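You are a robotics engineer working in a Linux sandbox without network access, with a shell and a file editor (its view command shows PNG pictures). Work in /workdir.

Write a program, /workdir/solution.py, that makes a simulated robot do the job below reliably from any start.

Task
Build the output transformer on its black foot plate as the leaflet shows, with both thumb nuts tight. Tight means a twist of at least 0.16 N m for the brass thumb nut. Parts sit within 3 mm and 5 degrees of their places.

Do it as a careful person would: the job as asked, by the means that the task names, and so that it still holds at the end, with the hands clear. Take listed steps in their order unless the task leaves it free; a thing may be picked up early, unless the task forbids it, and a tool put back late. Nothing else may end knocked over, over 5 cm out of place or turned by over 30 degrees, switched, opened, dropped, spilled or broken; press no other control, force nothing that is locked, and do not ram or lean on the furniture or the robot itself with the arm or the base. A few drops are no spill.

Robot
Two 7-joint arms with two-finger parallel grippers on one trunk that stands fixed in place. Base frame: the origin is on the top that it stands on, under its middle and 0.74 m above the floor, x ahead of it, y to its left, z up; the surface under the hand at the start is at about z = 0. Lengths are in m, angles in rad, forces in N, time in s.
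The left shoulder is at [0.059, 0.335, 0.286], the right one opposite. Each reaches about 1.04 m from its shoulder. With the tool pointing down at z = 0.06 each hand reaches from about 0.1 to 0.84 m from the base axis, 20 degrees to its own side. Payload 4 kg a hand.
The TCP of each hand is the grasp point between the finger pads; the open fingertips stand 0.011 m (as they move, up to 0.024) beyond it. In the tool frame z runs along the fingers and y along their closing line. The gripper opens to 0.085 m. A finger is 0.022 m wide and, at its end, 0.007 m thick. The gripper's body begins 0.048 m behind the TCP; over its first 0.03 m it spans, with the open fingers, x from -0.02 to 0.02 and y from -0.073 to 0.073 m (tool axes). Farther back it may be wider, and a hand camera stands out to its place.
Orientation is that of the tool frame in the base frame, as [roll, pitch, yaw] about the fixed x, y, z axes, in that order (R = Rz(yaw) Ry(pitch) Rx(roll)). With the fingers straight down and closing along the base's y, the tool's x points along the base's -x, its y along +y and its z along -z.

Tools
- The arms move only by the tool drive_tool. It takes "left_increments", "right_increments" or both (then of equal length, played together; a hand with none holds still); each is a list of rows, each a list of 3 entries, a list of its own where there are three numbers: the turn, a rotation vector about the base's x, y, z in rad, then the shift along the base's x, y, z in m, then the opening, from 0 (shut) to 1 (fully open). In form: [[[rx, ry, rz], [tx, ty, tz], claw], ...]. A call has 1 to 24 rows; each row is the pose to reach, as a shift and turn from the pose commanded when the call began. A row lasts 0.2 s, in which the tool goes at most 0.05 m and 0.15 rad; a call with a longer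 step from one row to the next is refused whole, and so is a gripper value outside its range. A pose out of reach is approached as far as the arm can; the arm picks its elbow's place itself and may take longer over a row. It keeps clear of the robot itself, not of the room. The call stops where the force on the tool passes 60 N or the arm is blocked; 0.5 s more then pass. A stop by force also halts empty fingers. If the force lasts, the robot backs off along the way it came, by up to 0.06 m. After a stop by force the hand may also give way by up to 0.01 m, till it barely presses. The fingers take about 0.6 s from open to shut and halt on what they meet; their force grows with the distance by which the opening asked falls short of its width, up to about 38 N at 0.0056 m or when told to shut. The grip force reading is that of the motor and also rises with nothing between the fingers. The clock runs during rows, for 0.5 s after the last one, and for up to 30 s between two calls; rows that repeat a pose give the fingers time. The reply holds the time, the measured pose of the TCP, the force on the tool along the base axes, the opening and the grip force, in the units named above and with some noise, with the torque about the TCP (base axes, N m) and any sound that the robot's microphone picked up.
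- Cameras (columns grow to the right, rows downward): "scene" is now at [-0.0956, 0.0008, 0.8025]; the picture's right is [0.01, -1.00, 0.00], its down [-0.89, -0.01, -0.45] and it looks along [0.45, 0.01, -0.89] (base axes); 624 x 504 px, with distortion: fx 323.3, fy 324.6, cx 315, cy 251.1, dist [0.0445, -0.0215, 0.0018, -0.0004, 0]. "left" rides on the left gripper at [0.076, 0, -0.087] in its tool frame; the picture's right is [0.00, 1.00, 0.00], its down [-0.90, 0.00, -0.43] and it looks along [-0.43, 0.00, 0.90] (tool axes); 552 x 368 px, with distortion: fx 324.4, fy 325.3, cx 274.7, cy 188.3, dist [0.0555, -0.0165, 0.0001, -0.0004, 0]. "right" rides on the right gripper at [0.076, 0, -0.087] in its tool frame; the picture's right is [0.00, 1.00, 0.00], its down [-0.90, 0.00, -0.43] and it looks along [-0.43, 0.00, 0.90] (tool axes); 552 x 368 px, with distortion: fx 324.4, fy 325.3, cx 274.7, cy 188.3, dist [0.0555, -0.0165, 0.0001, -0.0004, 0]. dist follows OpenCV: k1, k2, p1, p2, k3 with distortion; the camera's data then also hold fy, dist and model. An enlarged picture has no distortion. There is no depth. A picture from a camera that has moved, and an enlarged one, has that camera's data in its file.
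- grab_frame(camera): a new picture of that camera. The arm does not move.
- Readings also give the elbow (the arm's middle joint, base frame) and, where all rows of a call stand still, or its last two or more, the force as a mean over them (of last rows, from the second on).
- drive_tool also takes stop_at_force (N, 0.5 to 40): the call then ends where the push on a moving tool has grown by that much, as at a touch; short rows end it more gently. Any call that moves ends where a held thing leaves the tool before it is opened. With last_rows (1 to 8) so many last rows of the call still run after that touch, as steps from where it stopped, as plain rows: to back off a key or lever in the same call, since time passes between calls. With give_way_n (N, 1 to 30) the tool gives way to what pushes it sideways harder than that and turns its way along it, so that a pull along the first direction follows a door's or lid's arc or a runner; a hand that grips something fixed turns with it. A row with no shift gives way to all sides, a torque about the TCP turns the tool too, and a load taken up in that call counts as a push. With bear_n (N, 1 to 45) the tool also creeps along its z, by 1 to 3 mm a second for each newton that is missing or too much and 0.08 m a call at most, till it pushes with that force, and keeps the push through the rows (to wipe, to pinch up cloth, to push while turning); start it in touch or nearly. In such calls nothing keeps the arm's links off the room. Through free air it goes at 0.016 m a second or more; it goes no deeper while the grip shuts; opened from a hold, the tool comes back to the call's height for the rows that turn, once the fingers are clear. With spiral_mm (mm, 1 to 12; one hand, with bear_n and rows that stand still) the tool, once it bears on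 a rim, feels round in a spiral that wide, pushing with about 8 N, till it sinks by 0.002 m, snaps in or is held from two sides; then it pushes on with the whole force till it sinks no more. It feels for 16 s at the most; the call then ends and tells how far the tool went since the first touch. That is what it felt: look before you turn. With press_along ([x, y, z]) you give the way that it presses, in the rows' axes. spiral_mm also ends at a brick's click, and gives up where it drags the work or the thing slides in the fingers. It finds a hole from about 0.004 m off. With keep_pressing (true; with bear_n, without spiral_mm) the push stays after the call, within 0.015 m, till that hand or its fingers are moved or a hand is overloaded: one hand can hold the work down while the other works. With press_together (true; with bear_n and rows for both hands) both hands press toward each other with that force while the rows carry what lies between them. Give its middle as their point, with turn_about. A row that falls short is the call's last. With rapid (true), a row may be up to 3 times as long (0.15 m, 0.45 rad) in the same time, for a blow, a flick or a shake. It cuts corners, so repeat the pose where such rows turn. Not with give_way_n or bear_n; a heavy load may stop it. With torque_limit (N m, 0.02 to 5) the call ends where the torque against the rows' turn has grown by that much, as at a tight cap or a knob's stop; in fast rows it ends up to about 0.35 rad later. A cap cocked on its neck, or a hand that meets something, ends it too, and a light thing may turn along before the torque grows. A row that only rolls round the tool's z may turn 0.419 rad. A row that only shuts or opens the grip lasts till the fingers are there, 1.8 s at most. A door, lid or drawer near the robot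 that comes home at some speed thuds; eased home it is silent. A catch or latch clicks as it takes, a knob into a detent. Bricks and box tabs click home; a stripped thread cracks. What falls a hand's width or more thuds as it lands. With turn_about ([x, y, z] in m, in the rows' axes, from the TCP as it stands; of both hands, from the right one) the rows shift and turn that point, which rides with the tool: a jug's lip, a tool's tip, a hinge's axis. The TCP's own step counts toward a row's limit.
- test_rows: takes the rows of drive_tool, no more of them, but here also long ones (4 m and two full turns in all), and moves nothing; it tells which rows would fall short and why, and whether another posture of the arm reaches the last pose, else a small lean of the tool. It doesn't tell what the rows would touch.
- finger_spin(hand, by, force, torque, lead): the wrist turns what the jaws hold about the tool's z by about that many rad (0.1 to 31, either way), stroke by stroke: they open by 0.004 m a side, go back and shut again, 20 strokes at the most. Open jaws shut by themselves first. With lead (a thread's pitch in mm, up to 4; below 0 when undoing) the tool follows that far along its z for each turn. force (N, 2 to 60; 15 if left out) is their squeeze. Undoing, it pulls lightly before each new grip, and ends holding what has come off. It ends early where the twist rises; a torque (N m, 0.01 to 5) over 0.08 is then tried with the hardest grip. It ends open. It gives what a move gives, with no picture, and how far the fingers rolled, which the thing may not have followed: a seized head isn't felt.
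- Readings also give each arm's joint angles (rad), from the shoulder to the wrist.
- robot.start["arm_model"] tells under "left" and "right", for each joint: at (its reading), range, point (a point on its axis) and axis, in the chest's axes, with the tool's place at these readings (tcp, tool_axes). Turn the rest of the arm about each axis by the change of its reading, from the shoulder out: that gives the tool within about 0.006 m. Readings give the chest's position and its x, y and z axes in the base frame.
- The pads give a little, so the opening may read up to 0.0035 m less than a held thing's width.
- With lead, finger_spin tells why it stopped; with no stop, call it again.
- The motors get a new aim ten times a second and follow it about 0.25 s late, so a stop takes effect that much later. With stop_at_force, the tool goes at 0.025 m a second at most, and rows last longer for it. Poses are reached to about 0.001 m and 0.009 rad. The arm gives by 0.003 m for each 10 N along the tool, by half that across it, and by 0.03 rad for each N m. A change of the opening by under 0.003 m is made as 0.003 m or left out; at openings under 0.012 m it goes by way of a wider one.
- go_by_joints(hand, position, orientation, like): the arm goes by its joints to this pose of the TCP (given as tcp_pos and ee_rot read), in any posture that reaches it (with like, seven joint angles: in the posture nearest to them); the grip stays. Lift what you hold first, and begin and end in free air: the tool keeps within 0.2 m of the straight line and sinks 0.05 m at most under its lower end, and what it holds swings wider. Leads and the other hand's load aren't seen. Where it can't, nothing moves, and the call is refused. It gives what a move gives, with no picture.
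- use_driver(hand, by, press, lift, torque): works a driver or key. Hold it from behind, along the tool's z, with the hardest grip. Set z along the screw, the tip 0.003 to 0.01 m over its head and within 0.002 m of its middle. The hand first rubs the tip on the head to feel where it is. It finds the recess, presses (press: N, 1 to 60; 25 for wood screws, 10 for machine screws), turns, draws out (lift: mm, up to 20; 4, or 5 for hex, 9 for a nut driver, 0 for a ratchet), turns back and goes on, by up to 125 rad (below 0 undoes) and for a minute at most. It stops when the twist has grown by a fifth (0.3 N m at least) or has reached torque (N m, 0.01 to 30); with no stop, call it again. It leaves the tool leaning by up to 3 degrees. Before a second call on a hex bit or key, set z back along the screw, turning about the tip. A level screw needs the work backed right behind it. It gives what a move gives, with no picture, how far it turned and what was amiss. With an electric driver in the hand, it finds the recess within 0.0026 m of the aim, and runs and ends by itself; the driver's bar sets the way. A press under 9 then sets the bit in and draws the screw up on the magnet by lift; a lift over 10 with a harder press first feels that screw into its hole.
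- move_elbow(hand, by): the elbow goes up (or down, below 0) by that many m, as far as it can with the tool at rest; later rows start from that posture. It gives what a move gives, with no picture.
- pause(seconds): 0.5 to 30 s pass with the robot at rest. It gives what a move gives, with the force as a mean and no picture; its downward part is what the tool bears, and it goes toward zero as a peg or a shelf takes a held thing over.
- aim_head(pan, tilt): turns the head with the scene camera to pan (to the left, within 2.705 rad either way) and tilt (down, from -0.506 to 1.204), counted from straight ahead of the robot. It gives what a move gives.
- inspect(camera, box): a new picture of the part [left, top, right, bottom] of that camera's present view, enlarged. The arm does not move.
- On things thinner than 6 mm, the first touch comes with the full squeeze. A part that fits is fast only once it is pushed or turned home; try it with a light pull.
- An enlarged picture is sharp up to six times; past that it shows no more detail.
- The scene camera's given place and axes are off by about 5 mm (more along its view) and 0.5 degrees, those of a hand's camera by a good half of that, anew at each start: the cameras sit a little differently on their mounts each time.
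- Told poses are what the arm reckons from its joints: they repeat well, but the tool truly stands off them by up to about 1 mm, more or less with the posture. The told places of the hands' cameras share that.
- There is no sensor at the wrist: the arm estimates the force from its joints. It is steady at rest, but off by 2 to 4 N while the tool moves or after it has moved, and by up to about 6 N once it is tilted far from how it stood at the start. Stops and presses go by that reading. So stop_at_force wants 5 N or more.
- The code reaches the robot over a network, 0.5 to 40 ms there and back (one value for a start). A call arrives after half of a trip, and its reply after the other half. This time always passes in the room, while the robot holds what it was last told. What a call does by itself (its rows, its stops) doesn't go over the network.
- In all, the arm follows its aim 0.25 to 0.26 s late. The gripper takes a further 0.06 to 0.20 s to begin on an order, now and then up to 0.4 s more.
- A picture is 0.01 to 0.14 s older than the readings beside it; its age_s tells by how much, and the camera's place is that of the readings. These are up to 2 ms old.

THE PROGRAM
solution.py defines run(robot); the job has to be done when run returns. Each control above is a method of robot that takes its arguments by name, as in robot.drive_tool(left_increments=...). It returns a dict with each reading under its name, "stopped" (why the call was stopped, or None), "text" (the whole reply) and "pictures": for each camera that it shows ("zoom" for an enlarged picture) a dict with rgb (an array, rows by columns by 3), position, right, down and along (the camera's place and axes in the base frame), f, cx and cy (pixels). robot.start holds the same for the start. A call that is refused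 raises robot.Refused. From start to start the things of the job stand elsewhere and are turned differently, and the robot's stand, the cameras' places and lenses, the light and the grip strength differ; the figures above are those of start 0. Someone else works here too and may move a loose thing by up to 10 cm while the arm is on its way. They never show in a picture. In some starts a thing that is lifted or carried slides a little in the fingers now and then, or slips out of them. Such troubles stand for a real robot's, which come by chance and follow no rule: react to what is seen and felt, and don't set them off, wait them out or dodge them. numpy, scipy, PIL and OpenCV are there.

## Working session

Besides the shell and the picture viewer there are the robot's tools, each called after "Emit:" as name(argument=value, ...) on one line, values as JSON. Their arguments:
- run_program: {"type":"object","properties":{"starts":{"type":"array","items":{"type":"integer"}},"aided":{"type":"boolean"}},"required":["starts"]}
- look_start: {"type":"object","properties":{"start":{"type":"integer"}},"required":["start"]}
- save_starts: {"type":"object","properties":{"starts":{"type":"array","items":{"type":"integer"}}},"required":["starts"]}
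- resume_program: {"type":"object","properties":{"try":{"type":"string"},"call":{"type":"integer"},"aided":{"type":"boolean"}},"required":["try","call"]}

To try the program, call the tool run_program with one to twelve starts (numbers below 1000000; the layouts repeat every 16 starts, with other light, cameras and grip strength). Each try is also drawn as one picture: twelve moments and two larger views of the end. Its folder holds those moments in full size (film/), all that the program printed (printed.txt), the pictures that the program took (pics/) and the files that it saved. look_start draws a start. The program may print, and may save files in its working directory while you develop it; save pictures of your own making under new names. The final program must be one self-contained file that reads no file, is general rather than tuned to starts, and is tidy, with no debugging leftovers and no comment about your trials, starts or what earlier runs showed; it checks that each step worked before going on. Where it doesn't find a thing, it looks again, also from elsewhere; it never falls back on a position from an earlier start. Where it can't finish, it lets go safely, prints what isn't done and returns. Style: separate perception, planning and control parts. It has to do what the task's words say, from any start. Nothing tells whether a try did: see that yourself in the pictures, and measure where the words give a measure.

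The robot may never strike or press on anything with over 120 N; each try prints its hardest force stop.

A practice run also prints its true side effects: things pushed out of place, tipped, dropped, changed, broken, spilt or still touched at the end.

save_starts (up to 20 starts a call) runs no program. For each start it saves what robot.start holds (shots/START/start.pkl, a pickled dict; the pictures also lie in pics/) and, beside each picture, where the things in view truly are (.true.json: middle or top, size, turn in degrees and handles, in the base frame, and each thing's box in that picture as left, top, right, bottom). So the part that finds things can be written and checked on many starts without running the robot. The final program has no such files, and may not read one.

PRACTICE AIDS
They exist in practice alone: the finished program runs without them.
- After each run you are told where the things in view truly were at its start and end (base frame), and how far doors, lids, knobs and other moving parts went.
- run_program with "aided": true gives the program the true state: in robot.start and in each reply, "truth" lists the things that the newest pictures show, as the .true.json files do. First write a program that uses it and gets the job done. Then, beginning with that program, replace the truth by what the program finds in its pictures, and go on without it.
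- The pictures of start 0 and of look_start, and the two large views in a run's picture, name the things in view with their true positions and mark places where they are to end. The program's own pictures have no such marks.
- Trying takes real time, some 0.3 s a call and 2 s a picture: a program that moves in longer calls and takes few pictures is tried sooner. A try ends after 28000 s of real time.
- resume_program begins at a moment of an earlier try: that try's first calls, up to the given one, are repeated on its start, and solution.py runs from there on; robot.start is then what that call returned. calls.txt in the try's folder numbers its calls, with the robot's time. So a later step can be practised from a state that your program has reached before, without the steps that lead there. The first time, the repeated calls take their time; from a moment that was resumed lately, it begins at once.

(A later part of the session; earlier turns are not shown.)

```bash
cd /workdir && head -40 runs/044_start54/log.txt | cut -c1-220; echo; grep -v "SPIN\|find_known\|find_in_hand" runs/043_start44/log.txt | cut -c1-190 | head -150
```

```text
 575.0 STEP 7 core bar 404
 577.5    refine #0 q0.69 at [359.77  95.81   0.1 ] moved [-0.37 -0.23  0.21  2.38 -0.13  2.21] 0.2s
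 577.5    forgot []
 577.5    pick_out (0, 0.88) 9 3.2s [] missing ['core bar']
 577.5    pick_out (1, 0.82) 9 7.8s [] missing ['core bar']
 595.7    pick_out (0, 0.88) 4 2.8s [('core bar', [628.0, 498.0, 9.0], 9)] missing []
 595.7    pick_out (1, 0.82) 4 0.1s [] missing []
 595.7    plan core bar 1 None 0.0s
 595.7    plan core bar 40 None 0.1s
 595.7    plan core bar 40 None 0.1s
 595.7    plan core bar 1 None 0.0s
 595.7    plan core bar 40 None 0.1s
 595.7    plan core bar 40 None 0.1s
 595.7    plan core bar 1 None 0.0s
 595.7    plan core bar 40 None 0.1s
 595.7    plan core bar 40 None 0.1s
 595.7 !! SETBACK there is no way to grip the core bar
 595.7 Setback: there is no way to grip the core bar
 601.2 STEP 7 core bar 422
 601.2    plan core bar 1 None 0.0s
 601.2    plan core bar 40 None 0.1s
 601.2    plan core bar 40 None 0.1s
 601.2    plan core bar 1 None 0.0s
 601.2    plan core bar 40 None 0.1s
 601.2    plan core bar 40 None 0.1s
 601.2    plan core bar 1 None 0.0s
 601.2    plan core bar 40 None 0.1s
 601.2    plan core bar 40 None 0.1s
 601.2 !! SETBACK there is no way to grip the core bar
 601.2 Setback: there is no way to grip the core bar
 603.7 STEP 7 core bar 423
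 603.7    plan core bar 1 None 0.0s
 603.7    plan core bar 40 None 0.1s
 603.7    plan core bar 40 None 0.1s
 603.7    plan core bar 1 None 0.0s
 603.7    plan core bar 40 None 0.1s
 603.7    plan core bar 40 None 0.1s
 603.7    plan core bar 1 None 0.0s
 603.7    plan core bar 40 None 0.1s
 603.7    plan core bar 40 None 0.1s

1023.5 STEP 10 spacer 701
1026.3    refine #0 q0.80 at [309.28 194.18   0.09] moved [-0.71 -0.3   0.03 -0.34  0.19 -2.61] 0.2s
1026.3    forgot []
1026.3    pick_out (0, 0.88) 9 7.0s [('spacer', [470.0, 51.0, 7.0], 90)] missing []
1041.5    follow #4 q0.94 m1.04 at [468.05  49.71   6.99] moved [-2.13 -1.24  0.01  0.06  2.29  0.67] 0.5s
1043.4    follow #5 q1.00 m1.11 at [468.33  50.3    6.99] moved [ 0.28  0.59  0.   -0.01 -0.25 -0.62] 0.5s
1043.4    follow #6 q0.96 m1.07 at [468.22  49.96   6.99] moved [-0.12 -0.34 -0.    0.02  0.81  0.13] 0.7s
1043.4    pick_out (1, 0.82) 9 0.1s [] missing []
1043.4    plan spacer 1 None 0.0s
1043.4    plan spacer 5 None 0.8s
1043.4    plan spacer 40 None 2.3s
1050.7    follow #7 q0.95 m1.05 at [468.33  50.01   6.99] moved [ 0.12  0.04  0.   -0.02 -0.91  0.42] 0.5s
1052.6    follow #8 q0.98 m1.09 at [468.38  49.98   6.99] moved [ 0.05 -0.03 -0.   -0.05 -1.82  2.66] 0.5s
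1052.6    follow #9 q0.95 m1.06 at [468.38  49.98   6.99] moved [-0.   -0.    0.    0.02  0.86 -1.26] 0.8s
1052.6    plan spacer 1 None 0.0s
1052.6    plan spacer 5 None 0.8s
1052.6    plan spacer 40 None 2.3s
1052.6    plan spacer 1 None 0.0s
1052.6    plan spacer 5 None 0.9s
1052.6    plan spacer 40 None 3.1s
1052.6    plan spacer 1 None 0.0s
1052.6    plan spacer 5 ('left', 'cost 8.67', 'tilt 30', 'yaw 179', 'open 26', array([ 0.  ,  0.  , 24.55])) 2.4s
1083.9      [730] drive_tool r {'stop_at_force': 7} [469.4  50.   37.1] F [-2.0, -1.3, -0.3] w 0.0 q3 -0.04 stopped in row 11 (right hand): the force on the tool changed by as much as was as
1089.2      [731] drive_tool r {'bear_n': 10} [470.5  39.6  36.2] F [-5.4, -4.4, 9.9] w 0.0 q3 -0.04 
1099.7    follow #10 q0.95 m1.06 at [468.72  44.7    6.99] moved [ 0.33  4.73 -0.    0.02  1.1  14.23] 0.5s
1101.5    follow #11 q0.95 m1.06 at [468.94  44.89   6.99] moved [ 0.21  0.19  0.   -0.02 -1.58  2.02] 0.5s
1101.5    follow #12 q0.94 m1.04 at [468.87  44.75   7.  ] moved [-0.07 -0.14  0.01  0.01  1.34 -1.01] 0.7s
1101.5    plan spacer 1 None 0.0s
1101.5    plan spacer 5 None 1.0s
1101.5    plan spacer 40 None 3.0s
1101.5    plan spacer 1 None 0.0s
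1101.5    plan spacer 5 None 0.9s
1101.5    plan spacer 40 None 3.0s
1101.5    plan spacer 1 None 0.0s
1101.5    plan spacer 5 ('left', 'cost 5.80', 'tilt 53', 'yaw -1', 'open 26', array([-4.  ,  0.  , 24.55])) 2.1s
1126.6      [745] drive_tool r {'stop_at_force': 7} [469.7  45.   37. ] F [-0.7, -0.8, 0.7] w 0.0 q3 -0.05 stopped in row 11 (right hand): the force on the tool changed by as much as was ask
1131.9      [746] drive_tool r {'bear_n': 10} [470.7  34.7  36.2] F [-2.0, -3.4, 10.3] w 0.0 q3 -0.06 
1142.5    follow #13 q0.95 m1.06 at [469.34  39.11   6.99] moved [ 0.47  4.36 -0.01  0.    0.08  8.9 ] 0.6s
1144.5    follow #14 q1.00 m1.11 at [469.41  39.31   6.99] moved [0.06 0.2  0.   0.   0.1  0.31] 0.6s
1144.5    follow #15 q0.98 m1.09 at [469.41  39.17   6.99] moved [ 0.   -0.14 -0.    0.    0.56 -0.2 ] 0.8s
1144.5    plan spacer 1 None 0.0s
1144.5    plan spacer 5 None 1.0s
1144.5    plan spacer 40 None 3.4s
1144.5    plan spacer 1 None 0.0s
1144.5    plan spacer 5 None 1.0s
1144.5    plan spacer 40 None 3.4s
1144.5    plan spacer 1 None 0.0s
1144.5    plan spacer 5 ('left', 'cost 5.79', 'tilt 52', 'yaw -0', 'open 26', array([-4.  ,  0.  , 24.55])) 2.1s
1170.2      [760] drive_tool r {'stop_at_force': 7} [470.8  39.6  37. ] F [-1.3, -1.0, 0.7] w 0.0 q3 -0.05 stopped in row 10 (right hand): the force on the tool changed by as much as was ask
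1175.5      [761] drive_tool r {'bear_n': 10} [471.6  29.3  36.4] F [-2.4, -2.8, 8.8] w 0.0 q3 -0.06 
1186.3    follow #16 q0.95 m1.06 at [470.06  33.62   6.99] moved [ 0.64  4.45  0.    0.   -0.32  3.8 ] 0.5s
1188.1    follow #17 q0.98 m1.09 at [470.    33.8    6.99] moved [-0.07  0.18  0.    0.01 -1.96  1.12] 0.5s
1188.1    follow #18 q0.94 m1.05 at [470.04  33.68   6.99] moved [ 0.05 -0.12  0.   -0.    1.24 -0.88] 0.8s
1188.1    plan spacer 1 None 0.0s
1188.1    plan spacer 5 None 0.8s
1188.1    plan spacer 40 ('right', 'cost 0.71', 'tilt 0', 'yaw -180', 'open 24', array([ 0.  ,  0.  , 20.05])) 1.3s
1199.3    follow #19 q0.96 m1.07 at [470.21  34.07   6.99] moved [ 0.17  0.39  0.    0.   -1.62 -4.15] 0.5s
1199.3    plan spacer 1 None 0.0s
1199.3    plan spacer 5 None 0.5s
1199.3    plan spacer 40 ('right', 'cost 0.65', 'tilt 0', 'yaw 180', 'open 24', array([-0.  ,  0.  , 20.05])) 0.7s
1202.5    follow #20 q0.95 m1.06 at [470.08  34.02   6.99] moved [-0.13 -0.05 -0.   -0.   -0.28  0.07] 0.5s
1202.5    follow #21 q0.96 m1.06 at [470.16  34.04   6.99] moved [ 0.08  0.02  0.   -0.   -0.99  0.01] 0.8s
1207.2      [778] drive_tool r {'stop_at_force': 9} [471.3  33.8  26.7] F [-2.3, -2.1, -0.7] w 0.024 q3 -0.04 
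1210.9    plan spacer 5 ('right', 'cost 6.61', 'tilt 45', 'yaw 180', 'open 26', array([-4.  ,  0.  , 24.55])) 5.3s
1221.7      [785] drive_tool r {'stop_at_force': 7} [291.   30.   42.7] F [-1.1, -1.8, 0.4] w 0.0128 q3 -0.01 
1223.0      [786] drive_tool r {'stop_at_force': 7} [292.   30.8  35.8] F [-2.7, -2.0, 0.0] w 0.0128 q3 0.00 
1227.0 STEP 10 spacer 789
1227.0    plan spacer 1 None 0.0s
1227.0    plan spacer 5 ('right', 'cost 6.63', 'tilt 45', 'yaw 180', 'open 26', array([-4.  ,  0.  , 24.55])) 5.3s
1237.1    follow #23 q0.96 m1.06 at [290.63  29.91  15.99] moved [ 0.63 -0.09 -0.01  0.02  3.01  0.71] 0.4s
1237.1    plan spacer 1 None 0.0s
1237.1    plan spacer 5 ('right', 'cost 7.59', 'tilt 38', 'yaw -0', 'open 26', array([ 4.  ,  0.  , 23.05])) 2.9s
1252.0    follow #24 q0.97 m1.07 at [290.36  30.49  15.99] moved [-0.26  0.58 -0.   -0.   -0.64 -0.98] 0.4s
1252.0    follow #25 q0.96 m1.06 at [290.56  30.18  15.99] moved [ 0.2  -0.31  0.    0.    0.57  0.4 ] 0.6s
1256.5      [798] drive_tool r {'stop_at_force': 9} [302.2  29.9  36.6] F [-1.4, 0.5, 2.6] w 0.0264 q3 -0.02 
1260.0    plan spacer 1 ('right', 'cost 0.07', 'tilt 0', 'yaw 0', 'open 26', array([ 0.  ,  0.  , 18.55])) 0.2s
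1274.3      [806] drive_tool r {'stop_at_force': 7} [304.9  14.8  42.1] F [-0.2, 0.2, 2.3] w 0.0128 q3 -0.07 
1275.7      [807] drive_tool r {'stop_at_force': 7} [304.5  15.8  34.2] F [-1.6, 0.2, 4.5] w 0.0128 q3 -0.07 
1279.4 STEP 10 spacer 810
1279.4    plan spacer 1 ('right', 'cost 0.11', 'tilt 0', 'yaw 135', 'open 26', array([ 0.  ,  0.  , 18.55])) 1.1s
1286.0    follow #27 q0.94 m1.05 at [290.42  30.5   17.  ] moved [ 0.42  0.5   0.   -0.91 -0.75  0.  ] 0.4s
1286.0    plan spacer 1 ('right', 'cost 0.08', 'tilt 0', 'yaw 90', 'open 26', array([ 0.  ,  0.  , 18.55])) 0.1s
1290.6    follow #28 q0.98 m1.09 at [290.08  30.67  17.  ] moved [-0.35  0.16  0.    0.58  0.44  0.  ] 0.5s
1290.6    follow #29 q0.95 m1.05 at [290.24  30.66  17.  ] moved [ 0.16 -0.01  0.   -0.69 -0.22 -0.  ] 0.7s
1294.9      [818] drive_tool r {'stop_at_force': 9} [291.1  30.5  36. ] F [0.4, -1.4, -0.2] w 0.0268 q3 -0.02 
1306.8    aim [ 0.39 -0.25 -0.29  1.88 -0.14  0.56]
1308.6      [836] drive_tool r {'stop_at_force': 7} [250.2 135.7 139.7] F [-0.8, -2.3, 0.6] w 0.0128 q3 -0.00 
1310.5      [837] drive_tool r {'stop_at_force': 7} [250.1 136.7 115.6] F [-1.0, -1.0, 0.3] w 0.0128 q3 0.02 
1317.2 STEP 11 terminal board 845
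1317.2    plan terminal board 1 ('right', 'cost 0.05', 'tilt 0', 'yaw 90', 'open 48', array([ 0.  ,  0.  , 15.54])) 0.3s
1320.6    follow #39 q0.77 m0.86 at [383.95 103.93  25.14] moved [ 0.04 -0.7   0.   -0.97  3.55 -5.77] 2.4s
1320.6    plan terminal board 1 ('right', 'cost 0.03', 'tilt 0', 'yaw 90', 'open 48', array([ 0.  , -0.  , 15.54])) 0.1s
1324.5    follow #40 q0.96 m1.07 at [383.93 104.1   25.14] moved [-0.02  0.17 -0.    0.08 -0.1   0.03] 0.3s
1324.5    follow #41 q0.86 m0.96 at [383.93 104.02  25.14] moved [ 0.   -0.09  0.   -0.17  0.08 -0.02] 0.4s
1327.9      [852] drive_tool r {'stop_at_force': 9} [385.4 103.7  41.4] F [-2.7, -2.3, -0.2] w 0.048 q3 -0.02 
1344.9    aim [-0.37 -0.15 -0.4  -3.29 -3.07  2.18]
1346.6      [874] drive_tool r {'stop_at_force': 7} [249.9 194.2 133.1] F [0.0, -2.7, -0.3] w 0.036 q3 -0.03 
1347.5      [875] drive_tool r {'stop_at_force': 7} [250.  194.7 126.2] F [-2.9, -2.5, -0.6] w 0.036 q3 -0.03 
1357.4    find_near_seat #55 None
1357.4 STEP 12 thumb nut 887
1357.4    plan thumb nut 1 None 0.1s
1357.4    plan thumb nut 5 ('right', 'cost 1.74', 'tilt 15', 'yaw 0', 'open 35', array([ 4.  , -0.  , 21.17])) 3.3s
1368.9    follow #59 q0.98 m1.22 at [179.21 293.01  16.  ] moved [ 3.14 -0.34 -0.   -0.69  0.1  -0.  ] 1.0s
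1368.9    plan thumb nut 1 None 0.1s
1368.9    plan thumb nut 5 ('right', 'cost 1.63', 'tilt 15', 'yaw -0', 'open 35', array([ 8.  ,  0.  , 19.67])) 2.1s
1373.4    follow #60 q0.92 m1.15 at [179.22 293.65  16.  ] moved [ 0.01  0.63  0.    0.19 -1.57  0.  ] 1.0s
1373.4    follow #61 q0.95 m1.19 at [179.25 293.34  16.  ] moved [ 0.03 -0.31 -0.   -0.29 -0.23 -0.  ] 1.5s
1379.2      [894] drive_tool r {'stop_at_force': 9} [177.4 293.5  36.9] F [-1.0, -0.7, -0.6] w 0.0352 q3 -0.00 
1382.9    plan thumb nut 1 ('right', 'cost 0.14', 'tilt 0', 'yaw 0', 'open 35', array([ 0.  ,  0.  , 25.17])) 0.2s
1390.2      [901] drive_tool r {'stop_at_force': 7} [298.   29.3  45.2] F [-2.4, -0.6, 0.8] w 0.0232 q3 -0.02 
1391.7      [902] drive_tool r {'stop_at_force': 7} [298.9  29.   37.3] F [-2.2, -2.1, 1.4] w 0.0232 q3 -0.02 
1395.5 STEP 12 thumb nut 905
1395.5    plan thumb nut 1 ('right', 'cost 0.11', 'tilt 0', 'yaw 0', 'open 35', array([ 0.  ,  0.  , 25.17])) 0.2s
1399.2    follow #63 q0.84 m1.04 at [300.35  29.55  16.  ] moved [ 0.35 -0.45  0.    1.18  3.17 -0.  ] 0.6s
1399.2    plan thumb nut 1 ('right', 'cost 0.12', 'tilt 0', 'yaw 45', 'open 35', array([-0.  ,  0.  , 25.17])) 0.1s
1403.7    follow #64 q0.85 m1.06 at [300.69  29.98  16.  ] moved [ 0.34  0.43  0.   -0.46 -3.47 -0.  ] 0.6s
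1403.7    follow #65 q0.84 m1.05 at [300.55  29.71  16.  ] moved [-0.14 -0.27  0.    1.21  2.79  0.  ] 0.9s
1408.6      [913] drive_tool r {'stop_at_force': 9} [300.9  29.2  41.3] F [-1.6, -1.2, -0.9] w 0.0352 q3 -0.01 
1423.6    aim [-0.1  -0.22  0.16 -2.48 -4.34  5.55]
1425.9      [931] drive_tool r {'stop_at_force': 5} [250.  252.2 147.6] F [-1.4, -0.5, 2.2] w 0.024 q3 0.01 stopped in row 9 (right hand): the force on the tool changed by as much as was ask
1550.3      [957] drive_tool r {'stop_at_force': 7} [250.1 251.8 150. ] F [-2.2, -1.5, -0.2] w 0.0 q3 -0.03 stopped in row 15 (right hand): the force on the tool changed by as much as was as
1556.6      [960] drive_tool r {'stop_at_force': 7} [251.  214.9 138.6] F [-2.7, -1.6, 1.0] w 0.0 q3 -0.04 stopped in row 19 (right hand): the force on the tool changed by as much as was ask
1557.3    measure gap 3.40
1557.3    spin 3.0 (20, 0.25) ('', 2.9946594092171024)
1557.3 STEP 13 thumb nut 961
1557.3    plan thumb nut 1 None 0.3s
1557.3    plan thumb nut 5 None 5.0s
1557.3    plan thumb nut 5 None 4.9s
1577.7    follow #73 q0.94 m1.17 at [464.04  74.58   7.87] moved [ -2.48   0.54   0.87 143.22 168.44   0.25] 0.8s
1579.9    follow #74 q0.74 m0.93 at [465.38  73.86   7.  ] moved [   1.34   -0.72   -0.87 -144.09 -166.35    0.2 ] 0.8s
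1579.9    follow #75 q0.75 m0.93 at [465.34  73.71   7.  ] moved [-0.04 -0.15 -0.   -0.42 -0.7   0.  ] 1.2s
1579.9    plan thumb nut 1 None 0.3s
1579.9    plan thumb nut 5 ('right', 'cost 7.17', 'tilt 45', 'yaw -180', 'open 33', array([ 4.  ,  0.  , 25.67])) 5.9s
1597.3    follow #76 q0.91 m1.12 at [464.31  74.55   7.  ] moved [-1.03  0.84  0.    1.47  0.54 -0.  ] 0.8s
1597.3    plan thumb nut 1 None 0.2s
1597.3    plan thumb nut 5 ('right', 'cost 7.18', 'tilt 45', 'yaw 180', 'open 33', array([ 4.  , -0.  , 25.67])) 3.8s
1603.6    follow #77 q0.81 m0.98 at [463.04  74.13   7.  ] moved [-1.27 -0.42  0.   -0.45  2.31  0.  ] 1.0s
1603.6    follow #78 q0.87 m1.09 at [464.    74.34   7.  ] moved [ 0.95  0.2  -0.    0.24 -1.16 -0.  ] 1.3s
1609.0      [979] drive_tool r {'stop_at_force': 9} [450.1  74.8  28.5] F [-1.9, -0.1, -1.2] w 0.0332 q3 0.17 
1612.6    plan thumb nut 1 ('right', 'cost 0.12', 'tilt 0', 'yaw 45', 'open 35', array([ 0.  ,  0.  , 25.17])) 0.6s
1620.4      [985] go_by_joints r  [320.6  25.8 163.8] F [-3.6, -1.5, 1.2] w 0.0 q3 0.00 stopped (right hand): the held thing left the tool; the commanded pose is now the measured one
1620.4 !! SETBACK the right arm stopped short: stopped (right hand): the held thing left the tool; the commanded pose is now the measured one
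1620.4 Setback: the right arm stopped short: stopped (right hand): the held thing left the tool; the commanded pose is now the measured one
1621.1 STEP 13 thumb nut 986
1624.8    refine #80 q0.82 at [310.08 194.44  -0.09] moved [ 0.09 -0.04 -0.16  0.93 -0.67  0.55] 0.2s
1624.8    forgot []
1624.8    pick_out (0, 0.88) 9 1.2s [('thumb nut', [319.0, -18.0, 16.0], 180)] missing []
1624.8    pick_out (1, 0.82) 9 0.1s [] missing []
1624.8    plan thumb nut 1 None 0.0s
1624.8    plan thumb nut 40 ('left', 'cost 5.98', 'tilt 53', 'yaw -120', 'open 35', array([-8.  , -0.  , 21.17])) 35.2s
```

```bash
cd /workdir && cat src/55_pilot.py && cat src/37_survey.py
```

```text
# ======================================================================================
# Control: getting about and looking around
# ======================================================================================

class Pilot:
    """Takes the hands about the bench, one at a time, without touching anything."""

    def __init__(self, robot):
        self.link = Link(robot)
        self.arms = [Arm(self.link, side) for side in ("left", "right")]
        self.world = World([arm.chain.shoulder for arm in self.arms])
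        self.planner = Planner(self.world, self.arms)

    def unfold(self):
        for arm in self.arms:
            arm.move(shifted(arm.tool, [-0.04, 0, max(0.0, 0.38 - arm.tool[2, 3])]))
        self.park_both()

    def rise(self, arm):
        high = aloft(arm.tool, arm.opening, arm.load)
        if high[2, 3] > arm.tool[2, 3] + 2 * MM:
            arm.move(high)

    def park(self, arm):
        if not arm.parked:
            self.rise(arm)
            joints = np.r_[arm.parking[:6], np.clip(arm.joints[6], -2.8, 2.8)]
            if arm.tool[2, 3] < 0.3:
                raised = self.planner.raised(arm, arm.joints, 0.32 - arm.tool[2, 3], 0.1)
                if raised is not None and not self.planner.sweep_clear(arm, arm.joints, joints):
                    arm.swing_to(raised)
            arm.swing_to(joints)
            arm.parked = True

    def park_both(self):
        for arm in self.arms:
            self.park(arm)

    def travel(self, arm, tool):
        """Take the tool to a pose at travelling height, with the other arm out of the way."""
        self.park(self.planner.other(arm))
        self.rise(arm)
        self.take_route(arm, tool)

    def take_route(self, arm, tool):
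        path = self.planner.route(arm, tool)
        if path is None and not arm.parked:
            self.park(arm)
            path = self.planner.route(arm, tool)
        if path is None:
            raise Setback("there is no clear way")
        for joints in path[:-1]:
            arm.swing_to(joints)
        arm.swing_to(path[-1], tool)

    def approach(self, arm, tool):
        """Take the tool to a pose: straight if that is near, else by way of the travelling height."""
        step = difference(tool, arm.tool)
        if (norm(step[:3]) > 0.16 or norm(step[3:]) > 0.12 or abs(arm.joints[2]) > 0.3
                or not self.planner.line_clear(pose(arm.tool[:3, 3], tool[:3, :3]), tool, arm.opening, load=arm.load)):
            self.travel(arm, aloft(tool, arm.opening, arm.load))
        if norm(difference(tool, arm.tool)[:3]) > 2.5 * MM:
            arm.move(tool)

    def go_to_see(self, point, distance):
        """Bring a hand's camera over a point, with the jaws open; returns that arm, or None if neither can."""
        for arm in sorted(self.arms, key=lambda arm: norm(arm.chain.shoulder - point)):
            tool = self.planner.vantage(arm, point, distance, np.arange(0, 6.2, math.pi / 6), (-0.5, -0.25, 0, 0.25, 0.5))
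            if tool is not None and self.planner.route(arm, tool) is not None:
                self.travel(arm, tool)
                arm.set_jaws(FULL_OPENING)
                return arm
        return None

    def look(self, arm, points, margin, besides=None):
        """A hand camera's view of the points, in which everything known but one thing counts as in the way."""
        load = [(arm.load.shape, arm.tool @ arm.load.T)] if arm.load else []
        return arm.look(points, margin, self.world.blockers(besides) + load)

    def look_from_both_sides(self, arm, tool, groups, margin, besides):
        """Views of groups of points on the foot plate, from either side of a tool's line of approach."""
        views = []
        for k, points in enumerate(groups):
            points = apply(self.world.foot.T, points)
            for side in SIDES[::1 - 2 * k]:
                sight = tool[:3, :3] @ unit([-0.22, 0.24 * side, 1])
                eye, middle = apply(tool, arm.mount[:3, 3]), points.mean(axis=0)
                self.approach(arm, self.planner.towards(arm, tool, middle + sight * (eye[2] - middle[2]) / sight[2] - eye))
                views.append(self.look(arm, points, margin, besides))
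        return views


QUICK_SEARCH, LAST_SEARCH = ((0, SURE), (1, 0.82)), ((2, LIKELY),)  # thoroughness and least merit


class Scout:
    """Finds the bench and the parts on it, with the head's camera and with those of the hands."""

    def __init__(self, pilot):
        self.pilot, self.link, self.world = pilot, pilot.link, pilot.world
        self.correction, self.decoys = np.eye(4), []

    def head_view(self):
        return View(self.link.call("grab_frame", camera="scene")["pictures"]["scene"], self.correction)

    def find_bench(self):
        """Find the kit board, the leaflets and the foot plate, and learn how each camera truly sits."""
        world = self.world
        for pan, tilt in ((0.1, 1.1), (0.5, 1.05), (-0.3, 1.05), (0.1, 0.9), (0.3, 1.2)):
            self.link.call("aim_head", pan=pan, tilt=tilt)
            board = find_board(self.head_view())
            if board is None:
                continue
            self.link.call("aim_head", pan=0.5 * math.atan2(board[1, 3], 0.4), tilt=min(tilt + 0.05, 1.2))
            wide = self.furnish(board)
            close = self.link.enlarge("scene", wide, apply(board @ FOOT_POCKET, FOOT.corners), 0.03)
            foot = find_foot(View(close, self.correction), board @ FOOT_POCKET, 0.025)
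            if foot is not None and world.leaflets:
                break
        else:
            raise Setback("the kit board with its foot plate and leaflet isn't seen")
        world.foot = Thing(FOOT, on_table(foot.T))
        world.built.append(world.foot)
        left, right = (self.calibrate_hand(arm) for arm in self.pilot.arms)
        world.foot.T = nudged(left, difference(right, left) / 2)
        for arm, T in zip(self.pilot.arms, (left, right)):
            arm.offset = difference(world.foot.T, T)[:3]
        self.pilot.park_both()
        self.furnish(world.foot.T @ inverse(FOOT_POCKET))

    def align_head(self, views, board, finest):
        """Set the head's camera right by views of the board, given its place."""
        shift = board @ inverse(refine(BOARD, board, views, BENCH, 5 * finest, finest).T)
        for view in views:
            view.camera = shift @ view.camera
        self.correction = inverse(views[0].told) @ views[0].camera

    def furnish(self, board):
        """Note the board's place and that of the furniture round it; returns the head's view."""
        wide = self.head_view()
        self.align_head([wide], board, 3 * MM)
        self.world.furnish(board, find_leaflets(wide, board) or [leaflet.T for leaflet in self.world.leaflets])
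        return wide

    def calibrate_hand(self, arm):
        """Learn how a hand's camera truly sits; returns the foot plate's pose as that arm reckons it."""
        foot, sightings = self.world.foot, []
        middle = apply(foot.T, EZ * 0.05)
        outward = math.atan2(*(middle - arm.chain.shoulder)[1::-1])
        for yaw, lean, distance in ((1.1, 0, 0.3), (2.0, 0.25, 0.26), (3.1, -0.2, 0.28), (4.2, 0.1, 0.25), (5.1, -0.1, 0.3),
                                    (3.7, 0, 0.32), (2.6, 0, 0.24), (1.5, -0.15, 0.28)):
            tool = self.pilot.planner.vantage(arm, middle, distance, outward + yaw + np.array([0, -0.3, 0.3]), [lean])
            if tool is not None and len(sightings) < 5:
                self.pilot.travel(arm, tool)
                view = self.pilot.look(arm, apply(foot.T, FOOT.corners), 0.008, foot)
                fit = find_foot(view, foot.T, 0.02)
                if fit is not None:
                    sightings.append((view, fit))
        if len(sightings) < 3:
            raise Setback(f"the {arm.side} camera doesn't make out the foot plate")
        arm.correction, T = calibrate(sightings)
        for view, _ in sightings:
            view.camera = view.told @ arm.correction
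        arm.correction, foot.T = calibrate([(view, refine(FOOT, T, [view], BENCH, 1.5 * MM, 0.5 * MM))
                                            for view, _ in sightings])
        return foot.T

    def from_head(self, tiles):
        """Enlarged views of tiles of the bench, each with its windows, taken with both arms drawn back."""
        self.pilot.park_both()
        wide = self.head_view()
        views = [View(self.link.enlarge("scene", wide, tile.corners, 0.05), self.correction) for tile in tiles]
        self.align_head(views, self.world.board.T, 1.2 * MM)
        return [(view, tile.split(3, 2)) for view, tile in zip(views, tiles)]

    def from_hand(self, tile):
        """The same of one tile, from whichever hand can get over it."""
        arm = self.pilot.go_to_see(tile.middle, 0.38)
        return [(self.pilot.look(arm, quarter.corners, 0.05), quarter.split(2, 2)) for quarter in tile.split(2, 2)] if arm else []

    def sight(self, arm, part, earlier, may_be_hidden=False):
        """Look at a loose part and correct its pose; returns the views that agree on where it is now, if any."""
        view = self.pilot.look(arm, apply(part.T, part.shape.corners), 0.012 if earlier else 0.02, part)
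        if may_be_hidden and share_shown(part.shape, part.T, view) < 0.4:
            return [*earlier, view]
        fit = follow(part.kind, part.T, [view], self.world)
        if earlier and (fit is None or fit.merit < LIKELY):
            # A sheen can wash its colour out; its edges alone then show that it is still there.
            if refine(part.shape, part.T, [view], KNOWN, 1.5 * MM).quality > SURE * part.kind.clarity:
                part.T = refine(part.shape, part.T, [view, *earlier], KNOWN, 1.5 * MM).T
                return [view, *earlier]
        if fit is None or (fit.merit < LIKELY and not (earlier and norm(fit.T[:3, 3] - part.T[:3, 3]) < 4 * MM)):
            return []
        both = follow(part.kind, fit.T, [view, *earlier], self.world, 0.004, 0) if earlier else None
        if both is not None and both.quality > fit.quality - 0.15:
            part.T = both.T
            return [view, *earlier]
        part.T = fit.T
        return [view]

    def pin_down(self, part):
        """Measure a loose part's pose from two sides; if it isn't there, it is forgotten. Returns whether it is."""
        arm, views, part.doubtful = self.pilot.go_to_see(part.T[:3, 3], 0.24), [], False
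        if arm is None:
            return True
        for tool in [self.pilot.planner.aside(arm, arm.tool, 2.5 * k) for k in range(5)]:
            self.pilot.approach(arm, tool)
            views = self.sight(arm, part, views) or views
            if len(views) > 1:
                return True
        self.forget(part)
        return False

    def forget(self, part):
        self.world.loose.remove(part)
        self.world.lost_at.append(part.T[:3, 3])
        self.decoys.append(part)

    def pick(self, sights, stages, decoys):
        """Pick parts out of views in stages of thoroughness, and take a close look at the doubtful ones."""
        for thoroughness, least in stages:
            pick_out(sights, self.world, thoroughness, least, decoys)
            for part in [part for part in self.world.loose if part.doubtful]:
                self.pin_down(part)

    def search_stack(self):
        """Look from several sides for missing parts that lie on what is built, or lean against it."""
        world, bulk = self.world, apply(self.world.foot.T, grid(SIDES, SIDES, (0, 1)) * [0.11, 0.08, 0.13])
        arm, views = self.pilot.go_to_see(bulk.mean(axis=0), 0.3), []
        if arm is None:
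            return
        first = self.pilot.planner.random.uniform(0, math.pi)
        for tool in [self.pilot.planner.aside(arm, arm.tool, first + 2.1 * k, 0.08) for k in range(3)]:
            self.pilot.approach(arm, tool)
            views.append(self.pilot.look(arm, bulk, 0.0))
        for kind in world.missing():
            fit = find_on_stack(kind, views, world)
            if fit is not None:
                world.loose.append(Part(kind, fit.T))

    def search(self, wanted, likeliest):
        """Search ever more widely and thoroughly, from some likeliest points outward, for as long as wanted() holds."""
        world = self.world
        tiles, stack = Patch(world.board.T @ pose([0, -0.075, 0]), (0.45, 0.345)).split(3, 3), Patch(world.foot.T, (0.1, 0.1))
        sights = self.from_head(tiles)
        forget_moved([view for view, _ in sights], world)
        self.pick(sights, QUICK_SEARCH, self.decoys)
        for patch in sorted([stack, *tiles], key=lambda patch: min(patch.distance(point) for point in likeliest)):
            if wanted() and patch is stack:
                self.search_stack()
            elif wanted():
                close = self.from_hand(patch)
                self.pick(close, QUICK_SEARCH, [])
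                sights += close
        if wanted():
            self.pick(sights, LAST_SEARCH, self.decoys)
        world.lost_at.clear()

    def find_all(self):
        """Look for every part; what the head doesn't see is likeliest to lie behind an arm."""
        self.search(self.world.missing, [base.T[:3, 3] * [3, 1.4, 0] for base in self.world.bases])

    def find(self, kind, point):
        """The loose part of a kind that lies nearest to a point. Whatever has gone missing is looked for first."""
        def parts():
            return [part for part in self.world.loose if part.kind is kind]

        if self.world.lost_at:
            self.search(self.world.missing, self.world.lost_at)
        elif not parts():
            self.search(lambda: not parts(), [point])
        if not parts():
            raise Setback(f"no {kind.name} is seen")
        return min(parts(), key=lambda part: len(part.failed_grips) + norm(part.T[:3, 3] - point))


# ======================================================================================
# Perception: searching the bench
# ======================================================================================

BENCH = spread(0.02, 0.02, 0.02, 0.05)


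def find_board(view):
    places = grid(np.arange(0.2, 0.56, 0.07), np.arange(-0.35, 0.36, 0.07), np.arange(-0.3, 0.31, 0.05) - math.pi / 2)
    fit = locate(BOARD, [pose([x, y, 0], rot(EZ * a)) for x, y, a in places], [view],
                 spread(0.02, 0.006, 0.01, 0.05), 0.04, 0.006, 10, 0.003)
    return on_table(fit.T) if fit is not None and fit.quality > 0.5 else None


def find_leaflets(view, board):
    """The leaflets that lean behind the board and beside it."""
    fits = []
    for x in np.arange(-0.75, 0.2, 0.15):
        guesses = [board @ pose([x, 0.17, LEAFLET_FOOT], rot(EZ * a) @ rot(EX * LEAFLET_LEAN))
                   for a in np.arange(-0.3, 0.31, 0.03)]
        fits.append(locate(LEAFLET, guesses, [view], np.array([0.02, 0.02, 0.002, 0.01, 0.01, 0.05]), 0.09, 0.006, 2, 0.003))
    found = []
    for fit in sorted(filter(None, fits), key=lambda fit: -fit.quality):
        if fit.quality > 0.6 and all(norm(fit.T[:3, 3] - T[:3, 3]) > 0.35 for T in found):
            found.append(fit.T)
    return found


def find_foot(view, expected, reach):
    guesses = [nudged(expected, np.r_[EZ * z, EZ * a]) for z in (-0.006, 0, 0.006) for a in (-0.025, 0, 0.025)]
    fit = locate(FOOT, guesses, [view], BENCH, reach, keep=3, finest=0.5 * MM)
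    return fit if fit is not None and fit.quality > 0.5 else None


class Patch:
    """A level rectangle of the bench, given by its frame and half its sides."""

    def __init__(self, T, half):
        self.T, self.half = T, np.array(half)
        self.middle = T[:3, 3]
        self.corners = apply(T, grid(SIDES, SIDES, [0]) * [*half, 0])

    def split(self, columns, rows):
        half = self.half / [columns, rows]
        middles = (2 * grid(range(columns), range(rows)) + 1) * half - self.half
        return [Patch(self.T @ pose([x, y, 0]), half) for x, y in middles]

    def distance(self, point):
        """How far beyond its nearest side a point lies; negative within."""
        return float((np.abs(apply(inverse(self.T), point)[:2]) - self.half).max())


def leads(kind, sights, world, thoroughness):
    """Poses at which a part may lie, each with the view that suggests it: on its stand, then the likeliest first."""
    cell, found = np.clip(kind.shape.reach / 16, 1.2 * MM, 2.5 * MM), []
    stands = [world.board.T @ T for owner, _, T in STANDS if owner is kind]
    for view, windows in sights:
        for window in windows:
            ground = np.mean([world.ground(corner) for corner in window.corners])
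            guesses = [lying(kind, R, window.middle, ground) for R in attitudes(kind, thoroughness)]
            scored = search(view, kind.shape, guesses, window.half.max() + 0.008, cell, 3, kind.colour, 0.4 * kind.shape.reach)
            for T in (T for T in stands if window.distance(T[:3, 3]) <= 0):
                on_stand = search(view, kind.shape, [world.rest(kind, T[:3, :3], T[:3, 3])], 0.008, cell, 1, kind.colour)
                scored += [(score + 1, P) for score, P in on_stand]
            found += [(score, T, view) for score, T in scored]
    for _, T, view in sorted(found, key=lambda lead: -lead[0]):
        height = world.rest(kind, T[:3, :3], T[:3, 3])[2, 3]
        yield pose(view.on_plane(view.project(T[:3, 3]), height), T[:3, :3]), view


def pick_out(sights, world, thoroughness, least, decoys):
    """Add missing parts of at least that merit to the world, from views given with the windows to search in them."""
    sights = [(view.without(world.blockers()), windows) for view, windows in sights]
    doubtful = []
    for kind in sorted(world.missing(), key=lambda kind: kind.colour is GREY):
        tried = [decoy for decoy in decoys if decoy.kind is kind]
        for T, view in leads(kind, sights, world, thoroughness if kind.turned else min(thoroughness, 1)):
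            if not world.missing()[kind] or len(tried) > len(decoys) + (16, 10, 4)[thoroughness]:
                break
            if taken(Part(kind, T), tried + world.loose, 0.5):
                continue
            tried.append(Part(kind, T))
            fit = follow(kind, T, [view], world, 0.012, thoroughness)
            if fit is not None and fit.merit > least:
                part = Part(kind, fit.T, fit.merit < CERTAIN)
                doubtful.append((fit.merit - 0.2 * taken(part, [world.clutter], 0.5), part))
                if doubtful[-1][0] > CERTAIN and not taken(part, world.built + world.loose):
                    world.loose.append(part)
    for worth, part in sorted(doubtful, key=lambda item: -item[0]):
        if worth > least and world.missing()[part.kind] and not taken(part, world.built + world.loose + world.bases):
            world.loose.append(part)


def find_on_stack(kind, views, world):
    """A part that lies on what is built, or leans against it; None if the views don't agree on one."""
    cell, fits = np.clip(kind.shape.reach / 16, 1.2 * MM, 2.5 * MM), []
    for view, height in itertools.product(views, np.arange(0.025, 0.13, 0.025)):
        guesses = [pose(apply(world.foot.T, EZ * height), R) for R in attitudes(kind, 2)]
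        for _, T in search(view, kind.shape, guesses, 0.1, cell, 6, kind.colour, 0.3 * kind.shape.reach):
            alone = refine(kind.shape, T, [view], spread(0.01, 0.015, 0.2, 0.2), 2.5 * cell)
            if merit(kind, alone, view) > POSSIBLE and not taken(Part(kind, alone.T), world.built + world.loose, 0.4):
                fits.append(refine(kind.shape, alone.T, views, LOOSE, 3 * MM))
    for fit in fits:
        fit.merit = np.median([merit(kind, fit, view) for view in views])
    free = [fit for fit in fits if fit.merit > LIKELY and not taken(Part(kind, fit.T), world.built + world.loose)]
    return max(free, key=lambda fit: fit.merit, default=None)


def taken(part, others, share=0.15):
    """Whether a part would have to lie inside one of the others by that share of its bulk, or in its very place."""
    return any((other.shape.distance(apply(inverse(other.T) @ part.T, part.shape.inside)) < 0).mean() > share
               or (other.shape is part.shape and norm(part.T[:3, 3] - other.T[:3, 3]) < max(part.kind.size[2] / 2, 4 * MM))
               for other in others)


def forget_moved(views, world):
    """Drop those loose parts from the world that the views ought to show and don't."""
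    for part in list(world.loose):
        shown = [view.without(world.blockers(part)) for view in views if view.frames(view.project(part.T[:3, 3]), 20)]
        view = max(shown, key=lambda view: share_shown(part.shape, part.T, view), default=None)
        if view is not None and share_shown(part.shape, part.T, view) > 0.8:
            if follow(part.kind, part.T, [view], world, 0.008, 0) is None:
                world.loose.remove(part)
```

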